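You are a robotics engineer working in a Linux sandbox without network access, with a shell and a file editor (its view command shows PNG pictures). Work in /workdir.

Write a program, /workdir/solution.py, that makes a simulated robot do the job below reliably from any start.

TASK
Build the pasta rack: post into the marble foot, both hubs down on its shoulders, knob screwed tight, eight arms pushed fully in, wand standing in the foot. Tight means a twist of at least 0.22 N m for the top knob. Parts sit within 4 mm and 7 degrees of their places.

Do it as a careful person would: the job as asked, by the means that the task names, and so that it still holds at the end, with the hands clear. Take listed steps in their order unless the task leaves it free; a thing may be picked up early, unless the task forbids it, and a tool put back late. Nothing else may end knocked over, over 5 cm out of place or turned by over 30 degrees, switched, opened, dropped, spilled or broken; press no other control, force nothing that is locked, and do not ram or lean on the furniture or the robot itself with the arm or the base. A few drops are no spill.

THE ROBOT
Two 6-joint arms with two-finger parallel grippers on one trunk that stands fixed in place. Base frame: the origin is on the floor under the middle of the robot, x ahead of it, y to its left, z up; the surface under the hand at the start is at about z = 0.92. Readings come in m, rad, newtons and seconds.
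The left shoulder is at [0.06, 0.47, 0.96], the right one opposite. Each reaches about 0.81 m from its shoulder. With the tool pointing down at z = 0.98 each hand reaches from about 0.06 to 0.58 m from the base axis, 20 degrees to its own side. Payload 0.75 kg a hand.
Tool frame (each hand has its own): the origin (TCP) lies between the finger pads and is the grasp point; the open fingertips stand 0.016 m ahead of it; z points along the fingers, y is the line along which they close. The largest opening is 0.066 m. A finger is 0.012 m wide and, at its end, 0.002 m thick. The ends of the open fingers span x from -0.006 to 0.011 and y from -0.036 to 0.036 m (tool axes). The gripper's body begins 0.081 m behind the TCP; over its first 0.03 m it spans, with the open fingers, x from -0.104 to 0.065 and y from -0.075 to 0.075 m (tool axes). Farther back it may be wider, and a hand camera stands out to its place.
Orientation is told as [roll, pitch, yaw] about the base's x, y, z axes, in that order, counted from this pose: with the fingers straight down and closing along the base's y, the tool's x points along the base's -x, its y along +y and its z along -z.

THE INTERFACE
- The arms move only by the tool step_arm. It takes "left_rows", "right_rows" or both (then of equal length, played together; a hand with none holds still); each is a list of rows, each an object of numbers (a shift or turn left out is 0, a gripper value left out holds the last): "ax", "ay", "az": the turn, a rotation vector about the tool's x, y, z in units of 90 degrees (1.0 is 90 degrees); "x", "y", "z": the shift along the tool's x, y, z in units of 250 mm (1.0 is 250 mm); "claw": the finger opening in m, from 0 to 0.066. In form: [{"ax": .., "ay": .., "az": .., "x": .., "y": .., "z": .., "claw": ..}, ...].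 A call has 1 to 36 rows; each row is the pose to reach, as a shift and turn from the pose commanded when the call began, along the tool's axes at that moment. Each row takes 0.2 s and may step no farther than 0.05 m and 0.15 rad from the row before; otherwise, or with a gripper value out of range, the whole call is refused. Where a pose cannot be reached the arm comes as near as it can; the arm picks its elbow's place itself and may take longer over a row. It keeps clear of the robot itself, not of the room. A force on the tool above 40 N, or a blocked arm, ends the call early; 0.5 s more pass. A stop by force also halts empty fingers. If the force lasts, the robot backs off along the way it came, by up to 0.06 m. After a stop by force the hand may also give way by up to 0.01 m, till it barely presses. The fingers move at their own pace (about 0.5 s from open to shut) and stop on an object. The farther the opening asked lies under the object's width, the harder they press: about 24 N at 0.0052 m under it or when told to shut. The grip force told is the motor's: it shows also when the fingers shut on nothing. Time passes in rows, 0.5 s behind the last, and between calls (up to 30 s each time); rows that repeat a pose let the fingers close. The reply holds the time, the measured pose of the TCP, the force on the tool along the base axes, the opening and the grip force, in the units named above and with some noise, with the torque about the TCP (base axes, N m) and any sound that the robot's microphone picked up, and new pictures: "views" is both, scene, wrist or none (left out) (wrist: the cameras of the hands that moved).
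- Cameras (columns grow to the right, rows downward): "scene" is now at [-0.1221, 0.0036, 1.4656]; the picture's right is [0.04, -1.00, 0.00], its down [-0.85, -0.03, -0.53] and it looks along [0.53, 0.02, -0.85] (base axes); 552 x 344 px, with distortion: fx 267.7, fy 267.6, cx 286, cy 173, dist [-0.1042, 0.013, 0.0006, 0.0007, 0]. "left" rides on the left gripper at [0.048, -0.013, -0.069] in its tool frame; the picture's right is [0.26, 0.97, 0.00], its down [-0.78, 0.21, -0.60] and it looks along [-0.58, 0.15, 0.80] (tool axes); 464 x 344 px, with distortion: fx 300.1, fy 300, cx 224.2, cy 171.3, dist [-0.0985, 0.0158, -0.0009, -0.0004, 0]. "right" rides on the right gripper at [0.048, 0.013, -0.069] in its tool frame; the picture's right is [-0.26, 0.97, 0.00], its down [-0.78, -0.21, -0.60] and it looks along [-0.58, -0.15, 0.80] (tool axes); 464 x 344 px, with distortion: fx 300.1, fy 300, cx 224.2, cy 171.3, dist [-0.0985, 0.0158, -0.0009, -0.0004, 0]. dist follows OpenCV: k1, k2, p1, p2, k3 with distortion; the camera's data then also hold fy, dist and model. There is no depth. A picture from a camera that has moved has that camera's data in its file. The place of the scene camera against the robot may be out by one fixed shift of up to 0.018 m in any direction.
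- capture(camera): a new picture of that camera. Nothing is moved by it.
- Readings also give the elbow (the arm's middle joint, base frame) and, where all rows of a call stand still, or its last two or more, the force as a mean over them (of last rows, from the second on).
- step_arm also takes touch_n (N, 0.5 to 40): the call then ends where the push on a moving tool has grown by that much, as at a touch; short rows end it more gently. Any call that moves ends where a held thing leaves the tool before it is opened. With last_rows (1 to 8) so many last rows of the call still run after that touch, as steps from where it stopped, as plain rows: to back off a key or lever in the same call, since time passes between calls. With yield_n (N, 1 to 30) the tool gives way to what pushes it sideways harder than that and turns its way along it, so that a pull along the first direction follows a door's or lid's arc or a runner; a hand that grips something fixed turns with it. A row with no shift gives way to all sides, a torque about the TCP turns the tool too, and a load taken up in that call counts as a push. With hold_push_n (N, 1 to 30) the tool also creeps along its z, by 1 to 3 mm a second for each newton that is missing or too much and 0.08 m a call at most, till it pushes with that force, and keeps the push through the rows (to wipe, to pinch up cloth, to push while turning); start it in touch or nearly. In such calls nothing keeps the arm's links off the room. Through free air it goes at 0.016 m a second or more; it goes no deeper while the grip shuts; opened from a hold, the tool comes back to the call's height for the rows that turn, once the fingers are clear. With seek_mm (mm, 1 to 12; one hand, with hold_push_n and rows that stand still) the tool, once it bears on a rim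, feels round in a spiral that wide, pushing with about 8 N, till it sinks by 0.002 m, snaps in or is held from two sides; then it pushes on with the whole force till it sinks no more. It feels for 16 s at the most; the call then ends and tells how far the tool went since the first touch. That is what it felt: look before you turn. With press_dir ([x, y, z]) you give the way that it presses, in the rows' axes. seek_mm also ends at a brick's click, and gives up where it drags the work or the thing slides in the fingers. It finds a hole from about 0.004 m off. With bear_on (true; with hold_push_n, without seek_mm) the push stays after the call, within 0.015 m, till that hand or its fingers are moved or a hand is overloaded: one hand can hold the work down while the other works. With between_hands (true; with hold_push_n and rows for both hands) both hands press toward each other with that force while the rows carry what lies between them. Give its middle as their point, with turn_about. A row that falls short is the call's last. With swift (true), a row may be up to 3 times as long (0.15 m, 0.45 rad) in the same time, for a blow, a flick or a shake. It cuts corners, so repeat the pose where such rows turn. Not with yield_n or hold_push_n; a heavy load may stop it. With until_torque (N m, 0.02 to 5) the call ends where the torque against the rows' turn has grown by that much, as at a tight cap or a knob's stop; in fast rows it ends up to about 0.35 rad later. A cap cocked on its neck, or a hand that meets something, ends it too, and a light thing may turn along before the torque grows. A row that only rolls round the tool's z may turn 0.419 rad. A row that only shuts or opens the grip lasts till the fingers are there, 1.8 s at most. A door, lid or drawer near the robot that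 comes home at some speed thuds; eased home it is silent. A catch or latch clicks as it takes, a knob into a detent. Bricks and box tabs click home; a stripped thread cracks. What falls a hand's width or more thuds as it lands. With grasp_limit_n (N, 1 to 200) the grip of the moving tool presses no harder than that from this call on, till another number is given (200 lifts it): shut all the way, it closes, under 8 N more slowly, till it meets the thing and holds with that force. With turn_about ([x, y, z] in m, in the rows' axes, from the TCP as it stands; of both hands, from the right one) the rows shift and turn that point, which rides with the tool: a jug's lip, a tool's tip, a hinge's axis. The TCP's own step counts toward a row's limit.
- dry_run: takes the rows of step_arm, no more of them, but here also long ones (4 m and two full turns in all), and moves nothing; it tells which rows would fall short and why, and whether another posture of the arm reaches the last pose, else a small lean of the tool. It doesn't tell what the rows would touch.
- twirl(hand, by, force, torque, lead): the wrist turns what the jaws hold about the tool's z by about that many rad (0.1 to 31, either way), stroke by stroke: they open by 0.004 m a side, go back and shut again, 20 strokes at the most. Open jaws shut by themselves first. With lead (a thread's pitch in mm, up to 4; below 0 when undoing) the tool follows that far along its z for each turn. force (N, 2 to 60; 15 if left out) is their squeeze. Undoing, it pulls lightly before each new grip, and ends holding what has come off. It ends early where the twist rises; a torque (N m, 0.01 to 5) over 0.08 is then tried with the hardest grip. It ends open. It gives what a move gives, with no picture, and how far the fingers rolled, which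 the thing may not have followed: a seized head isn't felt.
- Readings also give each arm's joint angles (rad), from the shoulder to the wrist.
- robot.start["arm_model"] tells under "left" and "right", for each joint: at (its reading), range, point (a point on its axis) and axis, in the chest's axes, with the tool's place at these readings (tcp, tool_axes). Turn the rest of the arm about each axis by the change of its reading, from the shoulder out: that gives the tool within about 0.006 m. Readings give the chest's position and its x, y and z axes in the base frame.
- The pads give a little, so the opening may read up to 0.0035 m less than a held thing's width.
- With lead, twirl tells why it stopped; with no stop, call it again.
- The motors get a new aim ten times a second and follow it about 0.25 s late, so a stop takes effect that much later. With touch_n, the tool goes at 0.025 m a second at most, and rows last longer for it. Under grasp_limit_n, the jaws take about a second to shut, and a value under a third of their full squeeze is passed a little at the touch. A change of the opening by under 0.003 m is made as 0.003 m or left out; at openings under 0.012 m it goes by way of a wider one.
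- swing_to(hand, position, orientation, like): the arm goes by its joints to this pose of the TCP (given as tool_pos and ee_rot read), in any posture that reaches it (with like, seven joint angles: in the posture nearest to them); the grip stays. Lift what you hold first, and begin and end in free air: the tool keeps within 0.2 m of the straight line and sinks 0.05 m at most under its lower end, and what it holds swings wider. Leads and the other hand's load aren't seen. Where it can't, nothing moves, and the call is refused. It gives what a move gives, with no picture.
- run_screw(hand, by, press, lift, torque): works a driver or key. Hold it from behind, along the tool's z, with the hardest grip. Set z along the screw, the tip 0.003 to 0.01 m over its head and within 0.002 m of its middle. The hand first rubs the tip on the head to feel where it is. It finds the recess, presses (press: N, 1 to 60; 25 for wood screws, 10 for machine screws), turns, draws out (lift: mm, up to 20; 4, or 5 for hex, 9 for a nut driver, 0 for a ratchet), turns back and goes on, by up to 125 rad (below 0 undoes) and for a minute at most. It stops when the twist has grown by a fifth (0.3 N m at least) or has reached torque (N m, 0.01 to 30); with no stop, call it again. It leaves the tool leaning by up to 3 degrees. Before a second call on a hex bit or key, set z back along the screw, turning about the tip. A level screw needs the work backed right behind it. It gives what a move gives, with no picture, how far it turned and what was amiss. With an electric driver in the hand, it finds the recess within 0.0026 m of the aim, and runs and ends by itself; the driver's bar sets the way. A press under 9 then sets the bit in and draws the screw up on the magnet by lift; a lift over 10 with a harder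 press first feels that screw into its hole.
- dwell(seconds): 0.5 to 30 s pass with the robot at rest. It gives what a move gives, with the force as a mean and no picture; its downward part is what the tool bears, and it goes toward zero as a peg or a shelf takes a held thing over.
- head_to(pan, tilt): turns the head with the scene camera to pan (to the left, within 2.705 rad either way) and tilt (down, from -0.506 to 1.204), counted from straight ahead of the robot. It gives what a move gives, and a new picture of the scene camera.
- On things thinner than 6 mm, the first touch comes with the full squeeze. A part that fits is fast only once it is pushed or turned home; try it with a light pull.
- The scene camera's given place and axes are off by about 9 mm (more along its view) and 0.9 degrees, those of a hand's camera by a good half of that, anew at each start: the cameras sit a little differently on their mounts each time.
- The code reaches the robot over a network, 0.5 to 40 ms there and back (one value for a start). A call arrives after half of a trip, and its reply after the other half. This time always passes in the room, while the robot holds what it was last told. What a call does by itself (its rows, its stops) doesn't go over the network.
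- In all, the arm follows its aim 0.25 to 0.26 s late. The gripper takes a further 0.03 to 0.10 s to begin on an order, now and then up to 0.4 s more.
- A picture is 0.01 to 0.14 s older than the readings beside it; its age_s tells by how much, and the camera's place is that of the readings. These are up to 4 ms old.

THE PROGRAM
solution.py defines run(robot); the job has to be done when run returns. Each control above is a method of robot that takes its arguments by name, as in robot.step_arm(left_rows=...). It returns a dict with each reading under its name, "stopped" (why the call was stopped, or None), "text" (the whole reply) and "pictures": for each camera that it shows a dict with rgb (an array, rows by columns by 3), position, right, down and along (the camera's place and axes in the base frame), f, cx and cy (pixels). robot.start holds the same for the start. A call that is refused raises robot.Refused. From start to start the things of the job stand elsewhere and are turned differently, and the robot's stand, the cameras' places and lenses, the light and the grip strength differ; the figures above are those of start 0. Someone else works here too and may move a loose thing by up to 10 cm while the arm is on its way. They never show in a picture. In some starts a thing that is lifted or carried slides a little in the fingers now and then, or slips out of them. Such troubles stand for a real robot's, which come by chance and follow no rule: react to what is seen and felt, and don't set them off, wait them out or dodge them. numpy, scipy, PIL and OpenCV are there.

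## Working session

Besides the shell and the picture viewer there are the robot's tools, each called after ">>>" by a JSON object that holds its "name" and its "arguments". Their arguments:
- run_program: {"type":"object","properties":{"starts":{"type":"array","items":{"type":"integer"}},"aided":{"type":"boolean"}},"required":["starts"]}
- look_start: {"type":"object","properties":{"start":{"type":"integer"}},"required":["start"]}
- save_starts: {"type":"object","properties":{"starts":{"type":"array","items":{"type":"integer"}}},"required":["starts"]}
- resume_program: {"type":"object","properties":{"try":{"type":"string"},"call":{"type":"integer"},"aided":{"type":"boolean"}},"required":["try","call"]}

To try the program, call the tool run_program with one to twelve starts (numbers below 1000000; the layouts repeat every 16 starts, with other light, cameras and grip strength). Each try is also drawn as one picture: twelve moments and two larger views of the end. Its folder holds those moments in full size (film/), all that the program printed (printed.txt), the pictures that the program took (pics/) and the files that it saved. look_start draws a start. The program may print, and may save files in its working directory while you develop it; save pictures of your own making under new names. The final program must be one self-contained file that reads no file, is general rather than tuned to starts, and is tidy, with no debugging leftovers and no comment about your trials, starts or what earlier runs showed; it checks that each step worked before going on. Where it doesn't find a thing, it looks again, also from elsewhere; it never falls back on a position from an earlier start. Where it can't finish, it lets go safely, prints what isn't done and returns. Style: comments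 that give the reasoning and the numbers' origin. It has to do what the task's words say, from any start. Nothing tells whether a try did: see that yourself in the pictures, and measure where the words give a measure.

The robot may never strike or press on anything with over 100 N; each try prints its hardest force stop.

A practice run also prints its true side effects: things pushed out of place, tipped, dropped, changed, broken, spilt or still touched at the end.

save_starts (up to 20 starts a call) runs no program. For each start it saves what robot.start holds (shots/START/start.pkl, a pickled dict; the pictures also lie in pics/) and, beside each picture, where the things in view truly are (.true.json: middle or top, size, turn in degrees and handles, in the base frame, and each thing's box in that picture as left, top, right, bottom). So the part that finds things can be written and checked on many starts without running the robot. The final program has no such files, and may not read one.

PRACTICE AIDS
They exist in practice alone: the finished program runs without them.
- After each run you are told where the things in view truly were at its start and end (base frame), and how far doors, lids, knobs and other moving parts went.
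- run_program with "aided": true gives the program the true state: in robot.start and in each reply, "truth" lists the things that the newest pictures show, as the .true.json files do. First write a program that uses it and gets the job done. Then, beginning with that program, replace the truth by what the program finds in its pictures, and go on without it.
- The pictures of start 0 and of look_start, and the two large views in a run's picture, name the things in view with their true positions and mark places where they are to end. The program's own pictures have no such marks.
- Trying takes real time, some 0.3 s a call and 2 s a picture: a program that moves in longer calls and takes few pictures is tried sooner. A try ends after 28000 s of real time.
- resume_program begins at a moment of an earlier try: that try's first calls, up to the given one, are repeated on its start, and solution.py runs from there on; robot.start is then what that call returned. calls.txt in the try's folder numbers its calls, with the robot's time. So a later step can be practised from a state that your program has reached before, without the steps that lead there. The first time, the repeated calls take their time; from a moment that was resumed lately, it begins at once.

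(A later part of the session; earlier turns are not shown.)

```bash
cd /workdir && cat src/f_vision.py src/g_finding.py
```

```text
# ---------------------------------------------------------------------------------------------
# Seeing. A part is measured by fitting the edges of its shape to the edges in a picture.
# ---------------------------------------------------------------------------------------------

class Camera:
    """A lens at a pose, with what stands in its view; a View has a picture as well."""

    def __init__(self, picture, T, solids, fingers=()):
        self.focal, self.centre = np.array([picture['f'], picture['fy']]), np.array([picture['cx'], picture['cy']])
        self.dist, self.size = np.array(picture['dist'], float), np.array(picture['rgb'].shape[1::-1])
        self.pose, self.solids = T, solids
        self.free = np.ones(self.size[::-1], np.uint8)
        for hull in fingers:
            X = np.vstack([np.linspace(a, b, 7) for a in hull for b in hull])
            X = X[abs(X[:, :2]).max(1) < 1.5 * X[:, 2]]
            if len(X):
                cv2.fillConvexPoly(self.free, cv2.convexHull(self.project(X).astype(np.int32)), 0)
        self.free = cv2.erode(self.free, np.ones((5, 5), np.uint8))

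    def project(self, X):
        a, b = np.moveaxis(np.clip(X[..., :2] / np.maximum(X[..., 2:], 1e-3), -1.6, 1.6), -1, 0)
        k1, k2, p1, p2 = self.dist[:4]
        r2 = a * a + b * b
        bulge = 1 + k1 * r2 + k2 * r2 * r2
        return self.centre + self.focal * np.stack([a * bulge + 2 * p1 * a * b + p2 * (r2 + 2 * a * a),
                                                    b * bulge + p1 * (r2 + 2 * b * b) + 2 * p2 * a * b], -1)

    def rays(self, uv):
        K = np.array([[self.focal[0], 0, self.centre[0]], [0, self.focal[1], self.centre[1]], [0, 0, 1]])
        flat = cv2.undistortPointsIter(np.array(uv, float).reshape(-1, 1, 2), K, self.dist, None, None, (3, 20, 1e-8))
        return np.c_[flat[:, 0], np.ones(len(flat))]

    def shows(self, uv, masked=True):
        inside = ((uv > 3) & (uv < self.size - 4)).all(-1)
        column, row = np.moveaxis(np.where(inside[..., None], uv + 0.5, 0).astype(int), -1, 0)
        return inside & (self.free[row, column] > 0) if masked else inside

    @staticmethod
    def hidden(X, boxes, halves, rounds):
        """Whether the sight lines to these points pass through a box or drum (all in camera axes)."""
        back = inverse(boxes)
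        eye, line = back[:, None, :3, 3], X @ np.swapaxes(back[:, :3, :3], 1, 2)
        line, halves = np.where(abs(line) < 1e-9, 1e-9, line), halves[:, None] - 0.3 * MM
        enter, leave = (-np.sign(line) * halves - eye) / line, (np.sign(line) * halves - eye) / line
        a, b = (line[..., :2] ** 2).sum(-1), (line[..., :2] * eye[..., :2]).sum(-1)
        root = np.sqrt(np.maximum(b * b - a * ((eye[..., :2] ** 2).sum(-1) - halves[..., 0] ** 2), 0))
        enter = np.maximum(enter.max(-1), np.where(rounds[:, None], (-b - root) / a, -np.inf))
        leave = np.minimum(leave.min(-1), np.where(rounds[:, None], (-b + root) / a, np.inf))
        return ((enter < leave) & (enter < 1) & (enter > 0)).any(0)

    def screens(self, thing):
        """The boxes of everything but this thing, in camera axes."""
        others = [(shape, inverse(self.pose) @ T) for owner, shape, T in self.solids if owner is not thing]
        return (np.concatenate([T @ shape.boxes for shape, T in others]),
                np.concatenate([shape.halves for shape, _ in others]),
                np.concatenate([shape.rounds for shape, _ in others]))

    def marks(self, shape, T, screens, masked=True):
        """The visible edge points of a shape at T (camera axes): the points, their pixels, their
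        normals there and how far (px) a twist of the shape moves them along these."""
        points, tangents = shape.outline(inverse(T)[:3, 3])
        X = carry(T, points)
        uv = self.project(X)
        keep = (X[:, 2] > 0.02) & self.shows(uv, masked)
        if masked:
            keep[keep] = ~self.hidden(X[keep], *screens)
            if shape.profile is None:
                keep[keep] = ~self.hidden(X[keep], T @ shape.boxes, shape.halves, shape.rounds)
        points, tangents, X, uv = points[keep], tangents[keep], X[keep], uv[keep]
        slopes = (self.project(X[:, None] + 1e-5 * T[:3, :3].T) - uv[:, None]) / 1e-5
        run = (tangents[..., None] * slopes).sum(1)
        normals = unit(run[:, ::-1] * [1, -1])
        # Two edges within 3 px of each other blur into one, and one seen end-on has no direction.
        step = uv - uv[:, None]
        off, along = abs((step * normals[:, None]).sum(2)), abs((step * unit(run)[:, None]).sum(2))
        crowded = (off > 0.5 + 0.3 * along) & (off < 3) & (along < 6) & (abs(normals @ normals.T) > 0.97)
        keep = ~crowded.any(1) & (norm(run) * X[:, 2] > 0.3 * self.focal[0])
        push = (slopes * normals[:, None]).sum(2)
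        return points[keep], uv[keep], normals[keep], np.c_[push, np.cross(points, push)][keep]

    def jitter(self, shape, T):
        """What one picture can't tell of a pose, as blur and bevels shift all edges by some 0.25 px."""
        middle = shape.points.mean(0)
        X = carry(T, middle)
        sight, pixel = unit(X) @ T[:3, :3], 0.25 * norm(X) / self.focal[0]
        cov = np.diag([(0.1 * MM) ** 2 + (0.5 * pixel) ** 2] * 3 + [(0.1 * DEG) ** 2] * 3)
        cov[:3, :3] += np.outer(sight, sight) * (pixel * norm(X) / shape.girth) ** 2
        return adjoint(pose(middle)) @ cov @ adjoint(pose(middle)).T


class View(Camera):
    EDGE = 0.4          # px by which a single edge point may be off
    MARGIN = 120        # px round the edge maps, so that a search may run over the picture's rim

    def __init__(self, picture, T, solids, fingers=()):
        super().__init__(picture, T, solids, fingers)
        self.raw = picture['rgb']
        self.image = cv2.GaussianBlur(self.raw.astype(np.float32), (0, 0), 0.6)
        self.maps = None

    def edges(self, uv, normals, reach):
        """The offset (px) along each normal to the likeliest edge, and that edge's strength."""
        offsets = np.arange(-reach - 1, reach + 1.01, 0.5)
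        grid = uv[:, None] + offsets[:, None] * normals[:, None]
        colours = sum(cv2.remap(self.image, (grid + k * (normals[:, ::-1] * [1, -1])[:, None]).astype(np.float32), None,
                                cv2.INTER_CUBIC, borderMode=cv2.BORDER_REPLICATE) for k in (-1, 0, 1)) / 3
        steep, offsets = norm(colours[:, 2:] - colours[:, :-2]), offsets[2:-2]
        before, at, after = steep[:, :-2], steep[:, 1:-1], steep[:, 2:]
        merit = ((at >= before) & (at > after)) * np.sqrt(at) * np.exp(-0.5 * (offsets / (0.8 * reach)) ** 2)
        best = np.arange(len(uv)), merit.argmax(1)
        bend = np.minimum(before[best] - 2 * at[best] + after[best], -1e-9)
        return (offsets[best[1]] + 0.5 * np.clip(0.5 * (before[best] - after[best]) / bend, -1, 1),
                at[best] * (merit[best] > 0))

    def edge_maps(self):
        """How clear an edge of each of 8 directions is at each pixel, above its surroundings."""
        if self.maps is None:
            smooth = cv2.GaussianBlur(self.image, (0, 0), 1.1)
            right, down = cv2.Sobel(smooth, -1, 1, 0) / 8, cv2.Sobel(smooth, -1, 0, 1) / 8
            maps = []
            for a in np.arange(8) * np.pi / 8:
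                c, s = np.float32(np.cos(a)), np.float32(np.sin(a))
                steep = np.maximum(norm(right * c + down * s) - norm(down * c - right * s), 0)
                steep /= steep + 4
                maps.append(np.pad((steep - cv2.blur(steep, (15, 15))) * self.free, self.MARGIN))
            self.maps = np.array(maps)
        return self.maps

    def best_shift(self, maps, layers, uv, reach):
        """The shift, within reach px, at which these pixels score highest in their layers."""
        corner = np.clip(np.round(uv).astype(int) + self.MARGIN - reach, 0, self.size + 2 * (self.MARGIN - reach) - 1)
        windows = np.lib.stride_tricks.sliding_window_view(maps, (2 * reach + 1,) * 2, (1, 2))
        scores = windows[layers, corner[:, 1], corner[:, 0]].sum(0)
        row, column = np.unravel_index(scores.argmax(), scores.shape)
        return scores[row, column], np.array([column, row]) - reach

    def search(self, shape, T, cov, marks, random):
        """Twists of T, drawn from its doubt, at which the shape's edges fall on the picture's."""
        points, uv, normals, moves = (m[::len(m) // 130 + 1] for m in marks)
        doubt = np.sqrt(((moves @ cov) * moves).sum(1)).max()
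        if doubt < 1.2:
            return [np.zeros(6)]
        slopes = (self.project(np.array([carry(twisted(T, 1e-4 * e), points) for e in np.eye(6)])) - uv) / 1e-4
        drift = slopes.mean(1).T
        gain = cov @ drift.T @ np.linalg.inv(drift @ cov @ drift.T + 0.25 * np.eye(2))
        layers = np.round(heading(normals) / (np.pi / 8)).astype(int) % 8
        # Round by round, ever more closely about the best few of the round before.
        best, share = np.zeros((1, 6)), 1.0
        while share * doubt > 1.2 and share > 0.03:
            draws = random.multivariate_normal(np.zeros(6), cov * share ** 2, int(np.clip(25 * doubt * share, 40, 400)), method='eigh')
            draws[:len(best)] = 0
            twists, found = best[np.arange(len(draws)) % len(best)] + draws, []
            for twist, placed in zip(twists, twisted(T, twists)):
                score, shift = self.best_shift(self.edge_maps(), layers, self.project(carry(placed, points)),
                                               int(min(2 * doubt * share ** 1.5 + 1, 20)))
                twist = twist + gain @ shift
                found.append((score - 0.1 * twist @ np.linalg.solve(cov, twist), twist))
            best = []
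            for _, twist in sorted(found, key=lambda f: -f[0])[:60]:
                if len(best) < 12 and all(abs(moves @ (twist - other)).max() > 2.5 for other in best):
                    best.append(twist)
            best, share = np.array(best), share * 0.35
        return [np.zeros(6), *best[:6]]

    def refine(self, shape, T, cov, twist, screens, masked, reaches):
        """Fit by Gauss-Newton, from a twist of T whose doubt is cov."""
        prior = np.linalg.inv(cov)
        for reach in reaches:
            _, uv, normals, moves = self.marks(shape, twisted(T, twist), screens, masked)
            if len(uv) < 8:
                return None
            offsets, strength = self.edges(uv, normals, reach)
            for _ in range(3):
                weights = (np.maximum(1 - (offsets / (0.9 * reach)) ** 2, 0) ** 2 / (1 + (offsets / (0.25 * reach)) ** 2)
                           * strength / (strength + 8) / (self.EDGE * reach / 2) ** 2)
                information = moves.T @ (weights[:, None] * moves)
                step = np.linalg.solve(information + prior, moves.T @ (weights * offsets) - prior @ twist)
                twist, offsets = twist + step, offsets - moves @ step
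        met = np.exp(-(offsets / 0.8) ** 2) * strength ** 2 / (strength ** 2 + 4 ** 2)
        surprise = twist @ prior @ twist
        return Fit(twist, information, met.mean(), len(met), surprise, (met - 0.4).sum() - 0.25 * surprise)

    def fit(self, shape, T, cov, screens, random, masked=True):
        marks = self.marks(shape, T, screens, masked)
        if len(marks[0]) < 10:
            return None
        starts = self.search(shape, T, cov, marks, random)
        reaches = (5, 4, 3, 2, 2) if len(starts) > 1 else (3, 2, 2)
        fits = [self.refine(shape, T, cov, twist, screens, masked, reaches) for twist in starts]
        return max(filter(None, fits), key=lambda fit: fit.merit, default=None)


Fit = namedtuple('Fit', 'twist information quality count surprise merit')


class Eyes:
    GOOD = 0.55         # the share of a shape's edges that must be met; clutter alone meets about 0.35

    def __init__(self, robot, belief, arms, things, random):
        self.robot, self.belief, self.arms, self.things, self.random = robot, belief, arms, things, random
        self.head = Thing(belief, 'scene', None)
        self.lenses = dict(robot.start['pictures'])

    def place_head(self, picture):
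        u, _, v = np.linalg.svd(np.transpose([picture['right'], picture['down'], picture['along']]))
        self.head.put(None, pose(picture['position'], u @ v), spread(12, 0.7))

    def remember(self):
        """Gives a function that takes back all that is learnt from now on."""
        mean, cov, notes = self.belief.mean.copy(), self.belief.cov.copy(), [dict(vars(thing)) for thing in self.things]

        def take_back():
            self.belief.mean, self.belief.cov = mean.copy(), cov.copy()
            for thing, note in zip(self.things, notes):
                vars(thing).update(note)
        return take_back

    def solids(self, eye):
        solids = [(thing, thing.shape, thing.pose()) for thing in self.things if thing.known]
        for arm in self.arms:
            if arm is not eye:
                frames = arm.frames(arm.q)
                solids += [(None, UPPER_ARM, frames[1]), (None, FOREARM, frames[2]), (None, GRIPPER, frames[-1]),
                           (None, arm.fingers.shape, frames[-1])]
        return solids

    def camera(self, eye, picture=None, masked=True):
        """The view of an arm's camera or the head's; without a picture, only its geometry."""
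        kind, picture = (View, picture) if picture else (Camera, self.lenses[eye.name])
        hulls = [carry(inverse(eye.lens()), hull) for hull in eye.fingers.shape.hulls] if masked and eye is not self.head else []
        camera = kind(picture, self.viewpoint(eye)[0], self.solids(eye), hulls)
        camera.eye = eye
        return camera

    def viewpoint(self, eye, q=None):
        """The pose of a camera, and how that follows the belief."""
        if eye is self.head:
            return eye.pose(), eye.jacobian()
        T, J = eye.pose(q) @ eye.lens(), eye.jacobian(q)
        J[:, eye.mount] = adjoint(T)
        return T, J

    def relation(self, eye, thing, share=1.0):
        """A thing's pose in a camera's axes, and how that follows the belief, in the thing's axes."""
        camera, J = self.viewpoint(eye)
        T = thing.pose()
        return inverse(camera) @ T, adjoint(inverse(T)) @ (thing.jacobian() - share * J)

    def match(self, view, thing, knocks=0, guessed=None):
        """Fit a thing that may have had some knocks. Gives the fit (or None), the pose in the
        camera's axes that it started from, and that pose's doubt. Guessed: a thing whose place was
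        read off this same picture. That shares most of the camera's error, and proves nothing."""
        view.pose, view.solids = self.viewpoint(view.eye)[0], self.solids(view.eye)
        T, J = self.relation(view.eye, thing, 0.25 if guessed else 1)
        cov = J @ self.belief.cov @ J.T + view.jitter(thing.shape, T) + knocks ** 2 * thing.play
        own = thing is getattr(view.eye, 'fingers', None)
        return view.fit(thing.shape, T, cov, view.screens(thing), self.random, masked=not own), T, cov

    def measure(self, view, thing, knocks=0, guessed=None):
        """Learn from a thing's fit if that is good. Gives whether it is; None if it is out of sight."""
        belief, eye = self.belief, view.eye
        fit, T, cov = self.match(view, thing, knocks, guessed)
        if fit is None:
            return None
        # The black fingers have few edges, but clear ones.
        if fit.quality < (0.8 if thing.name == 'fingers' else self.GOOD + 2 / fit.count) or fit.surprise > 25:
            return False
        jitter = view.jitter(thing.shape, T)
        thing.loosen(knocks)
        if guessed:
            guessed.loosen(60)
        # Take the prior out of the fit again, and go over it anew as long as the belief moves far.
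        seen, pull, before = twisted(T, fit.twist), np.linalg.solve(cov, fit.twist), belief.mean.copy()
        for _ in range(1 if norm(fit.twist[3:]) < 0.5 * DEG else 3):
            T, J = self.relation(eye, thing)
            cov = J @ belief.cov @ J.T + jitter
            gain = belief.cov @ J.T @ np.linalg.inv(np.eye(6) + fit.information @ cov)
            belief.mean = before + gain @ (pull + fit.information @ (twist_between(T, seen) + J @ (belief.mean - before)))
        belief.cov -= gain @ fit.information @ J @ belief.cov
        belief.cov = (belief.cov + belief.cov.T) / 2
        view.pose = self.viewpoint(eye)[0]
        return True

    def capture(self, eye):
        """A new view. A hand's own fingers show in it, and tell how its camera sits."""
        picture = self.robot.capture(camera=eye.name)['pictures'][eye.name]
        if eye is not self.head:
            self.measure(self.camera(eye, picture, masked=False), eye.fingers)
        return self.camera(eye, picture)

    def look(self, eye, wanted=(), knocks=(0, 3)):
        """Take a picture and measure all that it shows. Gives those of the wanted things that were
        seen; these alone are searched for farther off as well."""
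        view = self.capture(eye)
        seen = [thing for thing in wanted if any(self.measure(view, thing, k) for k in knocks)]
        for thing in self.things:
            if thing.known and thing not in wanted and len(thing.shape.points) and self.worth_it(eye, thing):
                self.measure(view, thing)
        self.view = view
        return seen

    def worth_it(self, eye, thing):
        """Far things are too small to learn from, and are better not mistaken for their neighbours."""
        return norm(self.relation(eye, thing)[0][:3, 3]) < (0.25 + 4 * thing.shape.girth)

    def doubt_between(self, thing, other, point):
        """The rows that give, from the belief, the error of a thing against another at a point."""
        J = adjoint(pose(-point)) @ (thing.jacobian() - other.jacobian())
        return np.vstack([J[:3], 0.03 * J[3:]])

    def doubt(self, rows):
        return np.sqrt(np.trace(rows @ self.belief.cov @ rows.T))

    def doubt_after(self, camera, eye, q, things, rows):
        """The doubt in those rows that would be left after a picture from this posture."""
        camera.pose, own = self.viewpoint(eye, q)
        J, information, jitter = [], [], []
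        for thing in things:
            T = inverse(camera.pose) @ thing.pose()
            moves = camera.marks(thing.shape, T, camera.screens(thing))[3]
            J.append(adjoint(inverse(thing.pose())) @ (thing.jacobian() - own))
            information.append(moves.T @ moves * (len(moves) >= 14) * 0.5 / View.EDGE ** 2)
            jitter.append(camera.jitter(thing.shape, T))
        J, information, cov = np.vstack(J), block_diag(*information), self.belief.cov.copy()
        cov[eye.slop, eye.slop] += np.diag(eye.SLOP ** 2)
        link, spread_ = rows @ cov @ J.T, J @ cov @ J.T + block_diag(*jitter)
        learnt = link @ np.linalg.solve(np.eye(len(J)) + information @ spread_, information @ link.T)
        return np.sqrt(np.trace(rows @ cov @ rows.T - learnt))
# ---------------------------------------------------------------------------------------------
# Finding. Colour proposes places on the table; the fit of the edges decides between them.
# ---------------------------------------------------------------------------------------------

def ramp(value, low, high):
    return np.clip((value - low) / (high - low), 0, 1)


class Plan:
    """A picture as a map of the table, in cells of 3 mm, as far as the arms reach."""
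    CELL = 3 * MM
    GRID = np.stack(np.meshgrid(np.arange(0.2, 0.71, CELL), np.arange(-0.72, 0.72, CELL), indexing='ij'), -1)

    def __init__(self, view):
        self.view = view
        uv, shown = self.pixels(TABLE)
        logs = np.log(view.image + 8)
        near = shown & (self.GRID[..., 0] > 0.26) & (self.GRID[..., 0] < 0.55) & (abs(self.GRID[..., 1]) < 0.55)
        table = cv2.remap(logs, uv, None, cv2.INTER_LINEAR)[near if near.any() else shown]
        # Told as ratios to the orange table's, colours hardly change with exposure and colour cast.
        red, green, blue = np.moveaxis(logs - np.median(table, 0), -1, 0)
        self.stuffs = {'marble': ramp(blue - red, 0.35, 0.6) * ramp(green, 0.0, 0.3),
                       'pale': ramp(1.2 * green - red, 0.07, 0.2) * ramp(green, -0.1, 0.2),
                       'dark': (ramp(red + 0.45 * blue - 1.6 * green, 0.06, 0.17)
                                * ramp(blue - red, 0.55, 0.35) * ramp(red - green, 0.55, 0.4)),
                       'red': ramp(red - green, 0.25, 0.45)}

    def pixels(self, height):
        X = carry(inverse(self.view.pose), np.dstack([self.GRID, np.full(self.GRID.shape[:2], height)]))
        uv = self.view.project(X)
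        return uv.astype(np.float32), (X[..., 2] > 0.02) & (abs(X[..., :2]).max(-1) < 1.5 * X[..., 2]) & self.view.shows(uv)

    def outline(self, solids):
        """The pixels that these (shape, pose) cover."""
        mask = np.zeros(self.view.free.shape, np.uint8)
        for shape, T in solids:
            for corners in shape.corners(inverse(self.view.pose) @ T):
                if (corners[:, 2] > 0.02).all():
                    cv2.fillConvexPoly(mask, cv2.convexHull(np.round(self.view.project(corners) * 8).astype(np.int32)), 1, shift=3)
        return mask

    def unexplained(self, stuff, members):
        others = [(shape, T) for owner, shape, T in self.view.solids if owner not in members and getattr(owner, 'stuff', 1)]
        return self.stuffs[stuff] * (1 - cv2.dilate(self.outline(others), np.ones((3, 3))))

    def spots(self, members, count):
        """The likeliest shifts and turns on the table for these things together: {thing: its
        pose about the origin}. Each is scored by its colour within its outline, less that round it."""
        corners = {thing: thing.shape.corners(T) for thing, T in members.items()}
        points = np.vstack([c.reshape(-1, 3) for c in corners.values()])
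        low, high, radius = points[:, 2].min(), points[:, 2].max(), norm(points[:, :2]).max()
        uv, shown = self.pixels((low + high) / 2)
        maps = {stuff: cv2.remap(self.unexplained(stuff, members).astype(np.float32), uv, None, cv2.INTER_LINEAR) * shown
                for stuff in {thing.stuff for thing in members}}
        gap = int(0.4 * (high - low) / self.CELL)       # seen at a slant, its sides stand out by about this
        half = int(radius / self.CELL) + gap + 4
        best, yaws = np.full(shown.shape, -1.0), np.zeros(shown.shape)
        for yaw in np.arange(0, 2 * np.pi, 6 * MM / radius):
            score = 0
            for stuff, map_ in maps.items():
                inside = np.zeros((2 * half + 1,) * 2, np.uint8)
                for box in (box for thing in members if thing.stuff == stuff for box in corners[thing]):
                    cells = carry(turn('z', yaw), box)[:, 1::-1] / self.CELL + half
                    cv2.fillConvexPoly(inside, cv2.convexHull(np.round(cells * 8).astype(np.int32)), 1, shift=3)
                near, far = (cv2.dilate(inside, np.ones((3, 3)), iterations=n).astype(np.float32) for n in (gap, gap + 3))
                kernel = inside / inside.sum() - (far - near) / (far - near).sum()
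                score = score + cv2.filter2D(map_, -1, kernel.astype(np.float32), borderType=cv2.BORDER_REPLICATE) / len(maps)
            yaws[score > best], best = yaw, np.maximum(best, score)
        found = []
        best[(self.GRID[..., 0] < 0.23) | (self.GRID[..., 0] > 0.68)] = -1
        while len(found) < count and best.max() > 0.12:
            cell = np.unravel_index(best.argmax(), best.shape)
            found.append((best[cell], pose(np.r_[self.GRID[cell], 0]) @ turn('z', yaws[cell])))
            best[norm(self.GRID - self.GRID[cell]) < 0.025] = -1
        return found

    def contrast(self, thing, T):
        """The same score in the picture itself, for a pose that has been fitted."""
        inside = self.outline([(thing.shape, T)])
        around = cv2.dilate(inside, np.ones((9, 9))) - cv2.dilate(inside, np.ones((3, 3)))
        stuff = self.unexplained(thing.stuff, [thing])
        return np.sum(stuff * inside) / max(inside.sum(), 1) - np.sum(stuff * around) / max(around.sum(), 1)

    def darkness(self, point):
        """How dark a spot is against the 9 mm round it, from 0 to 1."""
        ring = point + 0.011 * spins(8)[:, :3, 0]
        uv = self.view.project(carry(inverse(self.view.pose), np.vstack([point + 0.002 * spins(8)[:, :3, 0], ring])))
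        grey = cv2.remap(self.view.image, uv[None].astype(np.float32), None, cv2.INTER_LINEAR)[0].sum(1)
        return 1 - grey[:8].mean() / np.median(grey[8:]) if self.view.shows(uv).all() else 0.0


def find(eyes, view, part, askew=0):
    """Search the table for a part, with what it carries. If it isn't there it is left unknown."""
    part.lose()
    view.pose, view.solids = eyes.viewpoint(view.eye)[0], eyes.solids(view.eye)
    plan, found = Plan(view), []
    load = [other for other in eyes.things if other.parent is part]
    for resting in part.restings[:None if askew else 1]:
        members = {part: resting} if part.stuff else {other: resting @ other.local() for other in load}
        for score, spot in plan.spots(members, 5):
            if not part.stuff:
                found.append((score + 0.7, spot @ resting))
                continue
            for T in spot @ spins(2) @ resting:
                part.lay(T, 6, askew)
                fit = eyes.match(view, part, guessed=part)[0]
                if fit and fit.quality > eyes.GOOD:
                    contrast = plan.contrast(part, twisted(T, fit.twist))
                    found.append((fit.quality - 2 / fit.count + 0.5 * contrast - 0.004 * fit.surprise, T))
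    for score, T in sorted(found, key=lambda f: -f[0]):
        part.lay(T, 6 if part.stuff else 3, askew)
        if score > 0.8 and any(eyes.measure(view, member, guessed=part) for member in members):
            if part.name != 'foot':
                return True
            # Only the wand's hole tells the foot's corners apart. It is dark by 0.4, a vein by 0.1.
            turns = part.pose() @ spins(4)
            holes = [plan.darkness(carry(T, np.array([*WAND_HOLE, FOOT_TOP]) * MM)) for T in turns]
            part.lay(turns[np.argmax(holes)], 2)
            if max(holes) > 0.22 and eyes.measure(view, part, guessed=part):
                return True
    part.lose()
    return False
```

```bash
cd /workdir && cat src/h_parts.py; sed -n 1,200p src/i_hands.py
```

```text
# ---------------------------------------------------------------------------------------------
# The parts: how each lies, how it can be gripped, which of its poses look alike, where it belongs.
# ---------------------------------------------------------------------------------------------

# Tool poses in the part's frame, what each costs, the part's width there and the opening to come with.
Grips = namedtuple('Grips', 'poses costs width opening')
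# A part goes in along its seat's -z, its mouth first. Gates: how far above the seat it meets a hole.
Seat = namedtuple('Seat', 'parent local gates mouth')
FLIP = turn('x', np.pi)


def grips(width, opening, choices):
    """Choices: (a point between the pads in mm, how far that is ahead of the TCP, the fingers'
    direction, the line of closing, the cost). Each is taken with the hand either way round."""
    poses = [pose(np.array(point) * MM - ahead * MM * unit(along), axes_along(along, way * np.cross(closing, along)))
             for point, ahead, along, closing, _ in choices for way in (1, -1)]
    return Grips(np.array(poses), np.repeat([choice[-1] for choice in choices], 2), width * MM, opening * MM)


def slanted(degrees):
    """A direction in the x-z plane that is this far from straight down."""
    return np.array([np.sin(degrees * DEG), 0, -np.cos(degrees * DEG)])


class Part(Thing):
    def __init__(self, belief, name, shape, stuff, tilts, alike=spins(1), grips_=(), middle=0):
        """Tilts: the angles (degrees) from upright at which it can lie, the usual one first."""
        super().__init__(belief, name, shape)
        self.stuff, self.alike, self.grips, self.middle = stuff, alike, grips_, middle * MM * UP
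        lying = [turn('y', tilt * DEG) @ pose(-self.middle) for tilt in tilts]
        self.restings = [shifted(T, (TABLE - shape.corners(T)[..., 2].min()) * UP) for T in lying]
        self.seat, self.home = None, False      # the seat it is in, and whether it was seen to be fully in

    def centre(self):
        return carry(self.pose(), self.middle)

    def lay(self, T, knocks, askew=0):
        """Note that it lies at T, where it can only shift and turn level. Askew: by how many mm it
        may be propped up on something."""
        level, size = pose(self.middle, T[:3, :3].T), max(self.shape.halves.max(), 0.02)
        play = spread((1, 1, 0.002), (0.002, 0.002, 0.06 / size))
        propped = spread((0, 0, askew), (0.04 * askew / size, 0.04 * askew / size, 0))
        self.put(None, T, norm(np.c_[play * knocks, propped, spread(0.15, 0.1)]), play, level)
        self.seat, self.home = None, False

    def lodge(self, seat, height, doubt):
        """Note that it is in a seat, this far short of home. It can rock about the hole's rim."""
        rim = pose(seat.mouth + min(seat.gates[-1], TENON * MM) * UP)
        self.put(seat.parent, seat.local @ pose(height * UP), spread((0.4, 0.4, doubt / MM), (1, 1, 2)),
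                 spread((0.1, 0.1, 0.1), (0.5, 0.5, 0.5)), rim)
        self.seat, self.home = seat, False

    def lose(self):
        self.parent, self.anchor, self.seat, self.home = None, None, None, False


def make_post(belief):
    # It balances 140 mm above the tenon's end.
    choices = [((-2, 0, z), 4, slanted(a), (0, 1, 0), abs(z - 130) / 150) for z in (105, 130, 155) for a in range(45, 136, 15)]
    return Part(belief, 'post', post_shape(), 'pale', [90], spins(4), [grips(26, 44, choices)], 164)


def make_hub(belief, stuff, hole, keep_off):
    """Off the table it can only be taken across its sides. But the post's top is too far away for
    fingers that point down, so it goes on held by its rim, keep_off mm clear of its middle."""
    sides = [((x, 0, 4), 3, slanted(a), (0, 1, 0), 0) for x in (-14, 0) for a in (0, 15, 30, 45)]
    rims = [(-(keep_off + more) * turn('z', a * DEG)[:3, 0], 16, turn('z', a * DEG)[:3, 0], UP, abs(a) / 300)
            for a, more in ((0, 0), (20, 3), (-20, 3), (45, 6))]
    return Part(belief, stuff + ' hub', hub_shape(hole), stuff, [0, 90], np.concatenate([spins(4), spins(4) @ FLIP]),
                [grips(HUB, 66, sides), grips(HUB_TOP, 42, rims)])


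def make_knob(belief):
    """The post's top is mostly only reached with fingers 65 degrees or more from straight down, at which
    the hand would hit the table. So it is first stood on the foot, which takes 45 degrees."""
    choices = [((0, 0, 27), 4, slanted(a), (0, 1, 0), max(45 - a, 0) / 40) for a in (0, 15, 30, 45, 58, 66, 74, 81, 90)]
    return Part(belief, 'knob', knob_shape(), 'dark', [0, 85, 180], spins(24), [grips(32, 50, choices)], 19)


# A stick that lies on the bare table leaves the fingertips room to pass its middle by 3 mm only.
FINGERTIPS = [((0, 0, z), 13, slanted(90), (0, 1, 0), 0.8) for z in (-25, 0, 25)]


def make_rod(belief, name):
    choices = [((0, 0, z), 5, slanted(a), (0, 1, 0), 0) for z in (-52, -18, 0, 18, 52) for a in (30, 45, 60, 75, 90)]
    choices += FINGERTIPS
    return Part(belief, name, rod_shape(), 'pale', [90], np.concatenate([spins(16), spins(16) @ FLIP]), [grips(10, 22, choices)])


def make_wand(belief):
    choices = [((0, 0, z), 5, slanted(a), (0, 1, 0), 0) for z in (-45, -10, 8, 26) for a in range(45, 136, 15)]
    choices += FINGERTIPS
    return Part(belief, 'wand', wand_shape(), 'red', [90], spins(16), [grips(10, 22, choices)])


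class Kit:
    """All the parts. The task's "arms" are called rods here, to tell them from the robot's."""

    def __init__(self, belief):
        self.foot = Part(belief, 'foot', foot_shape(), 'marble', [0])
        self.rest = Part(belief, 'rest', rest_shape(), None, [0])
        self.post, self.knob, self.wand = make_post(belief), make_knob(belief), make_wand(belief)
        self.pale, self.dark = make_hub(belief, 'pale', 21, 17), make_hub(belief, 'dark', 14.2, 14)
        self.rods = [make_rod(belief, f'rod {k + 1}') for k in range(8)]
        self.parts = [self.foot, self.post, self.rest, self.wand, *self.rods, self.pale, self.dark, self.knob]
        # Nine notches, 33 mm apart; the wand lies in the last, by its shaft.
        self.notches = pose([(0, 33 * (4 - k) * MM, 20.7 * MM) for k in range(9)]) @ turn('y', np.pi / 2)
        for part, notch in zip(self.rods + [self.wand], self.notches):
            part.put(self.rest, notch @ pose(-8 * MM * UP * (part is self.wand)), spread((0.3, 0.4, 1.5), 0.3), spread((0.2, 0.3, 1), 0.2))

        def at(x, y, z):
            return pose(np.array([x, y, z]) * MM)
        under_hub, sunk = -HUB_TOP / 2 * MM * UP, 25
        self.seats = {
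            self.post: Seat(self.foot, at(0, 0, FOOT_TOP - TENON), [TENON * MM], np.zeros(3)),
            self.pale: Seat(self.post, at(0, 0, SHOULDERS[0] + HUB_TOP / 2),
                            [(z - SHOULDERS[0]) * MM for z in (STUD_TIP, POST_TOP, SHOULDERS[1])], under_hub),
            self.dark: Seat(self.post, at(0, 0, SHOULDERS[1] + HUB_TOP / 2) @ turn('z', 45 * DEG),
                            [(z - SHOULDERS[1]) * MM for z in (STUD_TIP, POST_TOP)], under_hub),
            self.knob: Seat(self.post, at(0, 0, SHOULDERS[1] + HUB_TOP + THREAD), [7 * MM], np.zeros(3)),
            self.wand: Seat(self.foot, at(*WAND_HOLE, FOOT_TOP - sunk + WAND / 2), [sunk * MM], -WAND / 2 * MM * UP)}
        self.holes = [Seat(hub, T @ at((HUB + ROD) / 2 - 19.3, 0, 0) @ turn('y', np.pi / 2), [19.3 * MM], -ROD / 2 * MM * UP)
                      for hub in (self.pale, self.dark) for T in spins(4)]

    def perches(self, part):
        """Where a part can be gripped from lower down than on the table: (on what, its poses there)."""
        if part is self.knob and self.foot.known:
            return self.foot, self.foot.pose() @ spins(24) @ pose((0.055, 0, FOOT_TOP * MM))
        if part in self.rods + [self.wand] and self.rest.known:
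            return self.rest, self.rest.pose() @ np.concatenate([self.notches, self.notches @ FLIP]) @ pose(-8 * MM * UP * (part is self.wand))
        return None, np.zeros((0, 4, 4))
# ---------------------------------------------------------------------------------------------
# Handling: going places, watching, picking up, handing over and putting in.
# ---------------------------------------------------------------------------------------------

Choice = namedtuple('Choice', 'score arm grips grip tool q placed', defaults=[None])
HOME = np.array([-0.1, -0.6, 1.75, 0.0, 1.7, 0.0])      # folded over the arm's own side of the table
BACK = pose((0, 0, -0.05))      # from where the fingers go in, and to where they draw back
LIFT = 0.065 * UP
HAND_OVER_COST, PUT_DOWN_COST = 0.7, 2.0      # against scores of 1 (barely) to 3 (with ease)


class Lost(Stuck):
    def __init__(self, thing):
        super().__init__(f'the {thing.name} is not where it was')
        self.thing = thing


class Hands:
    def __init__(self, robot):
        self.robot, self.random, self.belief = robot, np.random.default_rng(0), Belief()
        self.arms = [Arm(self.belief, 'left'), Arm(self.belief, 'right')]
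        self.motion = Motion(robot, self.arms)
        self.kit = Kit(self.belief)
        self.things = self.kit.parts
        self.eyes = Eyes(robot, self.belief, self.arms, self.things, self.random)
        self.headroom = 0.09        # kept free over the whole table, for what isn't known of it
        self.kept_free = []         # boxes that one arm is about to pass through while the other watches
        self.whim = 0.0             # chance in the choice of grips, so that a new try isn't the same

    def other(self, arm):
        return self.arms[arm is self.arms[0]]

    def held(self, arm):
        return [thing for thing in self.things if thing.parent is arm]

    # ----- going places -----

    def space(self, arm, width=None, loads=None, touched=(), without=(), alone=False, high=False):
        """What is in an arm's way. Alone: as if the other arm had made room; high: with headroom."""
        mate = self.other(arm)
        obstacles = [boxes_of(WORKTOP, pose(high * self.headroom * UP)), boxes_of(ROOM, np.eye(4)), *self.kept_free]
        if not any(thing.pose()[0, 3] > 0.5 and thing.parent is None for thing in touched):
            obstacles.append(boxes_of(BACK_ROW, np.eye(4)))
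        obstacles += [boxes_of(thing.shape, thing.pose()) for thing in self.things
                      if thing.known and thing not in (*touched, *without) and thing.parent not in (arm, alone and mate)]
        obstacles.append(boxes_of(PLINTH, mate.shoulder) if alone else arm_boxes(mate, mate.q, mate.width))
        if loads is None:
            loads = [(thing.shape, thing.local()) for thing in self.held(arm)]
        return Space(arm, obstacles, arm.width if width is None else width, loads,
                     [boxes_of(thing.shape, thing.pose()) for thing in touched])

    def make_room(self, arm, postures, width=None, loads=None):
        """Send the other arm home if it is near any of these postures."""
        near, free = (self.space(arm, width, loads, alone=alone) for alone in (False, True))
        mate = self.other(arm)
        near.obstacles = arm_boxes(mate, mate.q, mate.width)
        if (near.gaps(postures) < np.clip(free.gaps(postures), 0.025, 0.03)).any():
            self.go(mate, HOME, shoo=False)

    def go(self, arm, q, width=None, shoo=True):
        """Go to a posture by a free way; the fingers take their new width on it."""
        widest = max(arm.width, width or 0)
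        ends = np.array([arm.q, q])
        high = (self.space(arm, widest, high=True).gaps(ends) >= np.minimum(self.space(arm, widest).gaps(ends), 3 * MM)).all()
        for margin in (0.022, 0.012, 0.006):
            way = self.space(arm, widest, high=high and margin > 0.02).route(arm.q, q, margin, self.random)
            if way:
                arm.claw = width or arm.claw
                return self.motion.travel(arm, way)
            if shoo:
                self.go(self.other(arm), HOME, shoo=False)
        raise Stuck(f'no free way for the {arm.name} arm')

    def rate(self, arm, stations):
        """Score tool poses. Each station is (its n tool poses, the space there); the arm has to go
        through all in one posture. Gives the indices that work, their first postures and scores."""
        q = arm.solve(stations[0][0]).reshape(-1, 6)
        index = np.arange(len(q)) // 2
        first, ease = q, arm.ease(q)
        passed = []
        for tools, _ in stations:
            keep = ease > 0.02
            index, first, passed = index[keep], first[keep], [p[keep] for p in passed]
            q = arm.solve_near(tools[index], q[keep])
            ease, passed = np.minimum(ease[keep], arm.ease(q)), passed + [q]
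        gap = np.where(ease > 0.02, FAR, -1.0)
        for q, (_, space) in zip(passed, stations):
            if (gap > 0).any():
                gap[gap > 0] = np.minimum(gap[gap > 0], space.gaps(q[gap > 0], fine=3))
        keep = gap > 3 * MM
        score = np.sqrt(np.minimum(gap[keep] / 0.02, 1)) * 1.5 + np.sqrt(np.minimum(ease[keep] / 0.35, 1)) * 1.5
        score += self.whim * self.random.normal(size=len(score))
        return index[keep], first[keep], score - 0.15 * abs(first[keep] - arm.q) @ SWEEP

    def choices(self, arm, part, grips_, tools, stations):
        """The best choice for each grip, of tool poses (likenesses x grips)."""
        tools = tools.reshape(-1, 4, 4)
        index, q, score = self.rate(arm, stations(tools))
        grip = index % len(grips_.poses)
        best = {}
        for k in np.argsort(score):
            best[grip[k]] = Choice(score[k] - grips_.costs[grip[k]], arm, grips_, grip[k], tools[index[k]], q[k])
        return best

    def pick_choices(self, arm, part, grips_, level=True):
        tools = part.pose() @ part.alike[:, None] @ grips_.poses
        # The pads have to come level at what lies on something, or they would tilt it.
        tools[(abs(tools[..., 2, 1]) > 0.1) & level, :3, 3] = np.nan
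        space = self.space(arm, grips_.opening, (), touched=[part], alone=True)
        return self.choices(arm, part, grips_, tools, lambda T: [
            (T @ BACK @ BACK, space), (T @ BACK, space), (T @ pose((0, 0, -0.02)), space), (T, space), (shifted(T, LIFT), space)])

    def seat_choices(self, arm, part, seat, grips_):
        goal = seat.parent.pose() @ seat.local
        out = goal[:3, 2] * (seat.gates[0] + 0.02)
        space = self.space(arm, grips_.opening, (), without=[part], alone=True)
        choices = self.choices(arm, part, grips_, goal @ part.alike[:, None] @ grips_.poses, lambda T: [
            (shifted(T, out), space), (shifted(T, out / 2), space), (T, space), (T @ BACK, space)])
        # The nearer the grip is to the end that goes in, the less a small turn in the fingers matters.
        return {k: choice._replace(score=choice.score - 6 * norm(carry(inverse(choice.tool) @ goal, seat.mouth)))
                for k, choice in choices.items()}

    # ----- watching -----

    def watch(self, arm, thing, other, point, enough, most=3, knocks=(0, 3)):
        """Look with a free hand from the most telling sides, till the thing's place against the
        other is known well enough at this point. Gives the things that were seen."""
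        things, seen = [t for t in (thing, other) if isinstance(t, Thing)], set()
        for count in range(most):
            rows = self.eyes.doubt_between(thing, other, point)
            if len(seen) == len(things) and self.eyes.doubt(rows) < enough:
                break
            if arm.claw < WIDE_OPEN and self.space(arm, WIDE_OPEN).gaps(arm.q)[0] > 3 * MM:
                self.motion.fingers(arm, WIDE_OPEN, 1)
            camera, postures = self.eyes.camera(arm), self.viewpoints(arm, point)
            if count:
                postures = postures[abs(postures - arm.q) @ SWEEP > 0.12]
            if not len(postures):
                break
            left = [self.eyes.doubt_after(camera, arm, q, things, rows) for q in postures]
            costs = np.log(np.maximum(left, 0.7 * enough)) + 0.25 * abs(postures - arm.q) @ SWEEP
            self.go(arm, postures[costs.argmin()], WIDE_OPEN, shoo=False)
            seen.update(self.eyes.look(arm, things, knocks))
        return seen

    def viewpoints(self, arm, point, distances=(0.14, 0.26), count=100):
        """Free postures whose camera has the point in the clear part of its picture."""
        n = 3000
        out = unit(self.random.normal(size=(n, 3)) + 0.5 * UP)
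        cameras = pose(point + self.random.uniform(*distances, (n, 1)) * out, axes_along(-out, self.random.normal(size=(n, 3))))
        q = arm.solve(cameras @ turn('x', -self.random.uniform(0.05, 0.3, n)) @ inverse(arm.lens())).reshape(-1, 6)
        q = q[arm.ease(q) > 0]
        q = q[np.argsort(abs(q - arm.q) @ SWEEP * self.random.uniform(0, 1, len(q)))][:8 * count]
        return q[self.space(arm, WIDE_OPEN, high=True).gaps(q) > 0.018][:count] if len(q) else q

    def glance(self):
        """Ask the head's camera whether something has been moved. An arm may hide a part from it,
        so only a part that shows elsewhere counts. Nothing else is learnt from so far away."""
        eyes = self.eyes
        view = eyes.capture(eyes.head)
        for part in self.things:
            members = [part] if part.stuff else [other for other in self.things if other.parent is part]
            fits = [eyes.match(view, member, 1)[0] for member in members if part.known and part.parent is None]
            if any(fits) and np.mean([fit.quality for fit in fits if fit]) < eyes.GOOD:
                take_back, before = eyes.remember(), part.centre()
                if find(eyes, view, part) and 8 * MM < norm(part.centre() - before) < 0.15:
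                    raise Stuck(f'the {part.name} has been moved')
                take_back()

    # ----- gripping -----

    def grasp(self, arm, part, choice):
        """Shut the fingers. The pads centre and square the part; the rest of its pose stays."""
        self.motion.fingers(arm, 0.0, 5)
        if abs(arm.width + 1.5 * MM - choice.grips.width) > 3 * MM:
            self.motion.fingers(arm, choice.grips.opening)
            raise Stuck(f'the fingers shut to {arm.width / MM:.0f} mm, not on the {part.name}')
        arm.held_width, arm.opening = arm.width, choice.grips.opening
        nominal = inverse(choice.tool) @ choice.placed
        slip = twist_between(np.eye(4), inverse(arm.pose()) @ part.pose() @ inverse(nominal)) * [1, 0, 1, 0, 1, 0]
        local = twisted(np.eye(4), slip) @ nominal
        part.put(arm, local, spread((0.7, 0.2, 0.7), (0.5, 1.2, 0.5)), spread((1, 0.1, 1), (0.25, 2, 0.25)), inverse(local))
        part.seat, part.home = None, False

    def close_in(self, arm, part, choice):
        """From its stand-off, bring the open fingers round a part, as that is seen on the way."""
        grip = inverse(choice.placed) @ choice.tool
        snug = choice.grips.opening - choice.grips.width < 4 * MM
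        for attempt in range(4):
            # Just short of where the fingertips come level with the part.
            short = pose((0, 0, -self.clearance(part, grip, choice.grips)))
            self.motion.glide(arm, part.pose() @ grip @ short)
            if snug or attempt:
                self.sighted(arm, part)
            self.motion.settle(arm, part.pose() @ grip @ short, 0.4 * MM if snug else 1.2 * MM, tries=7)
            self.motion.glide(arm, part.pose() @ grip, 0.005, hold=1, learn=0)
            if self.motion.miss(arm, part.pose() @ grip) < 3.5 * MM:
                self.motion.settle(arm, part.pose() @ grip, 1.2 * MM, tries=2)
                return self.grasp(arm, part, choice._replace(placed=part.pose(), tool=part.pose() @ grip))
            self.motion.glide(arm, part.pose() @ grip @ short @ pose((0, 0, -0.005)), learn=0)
```

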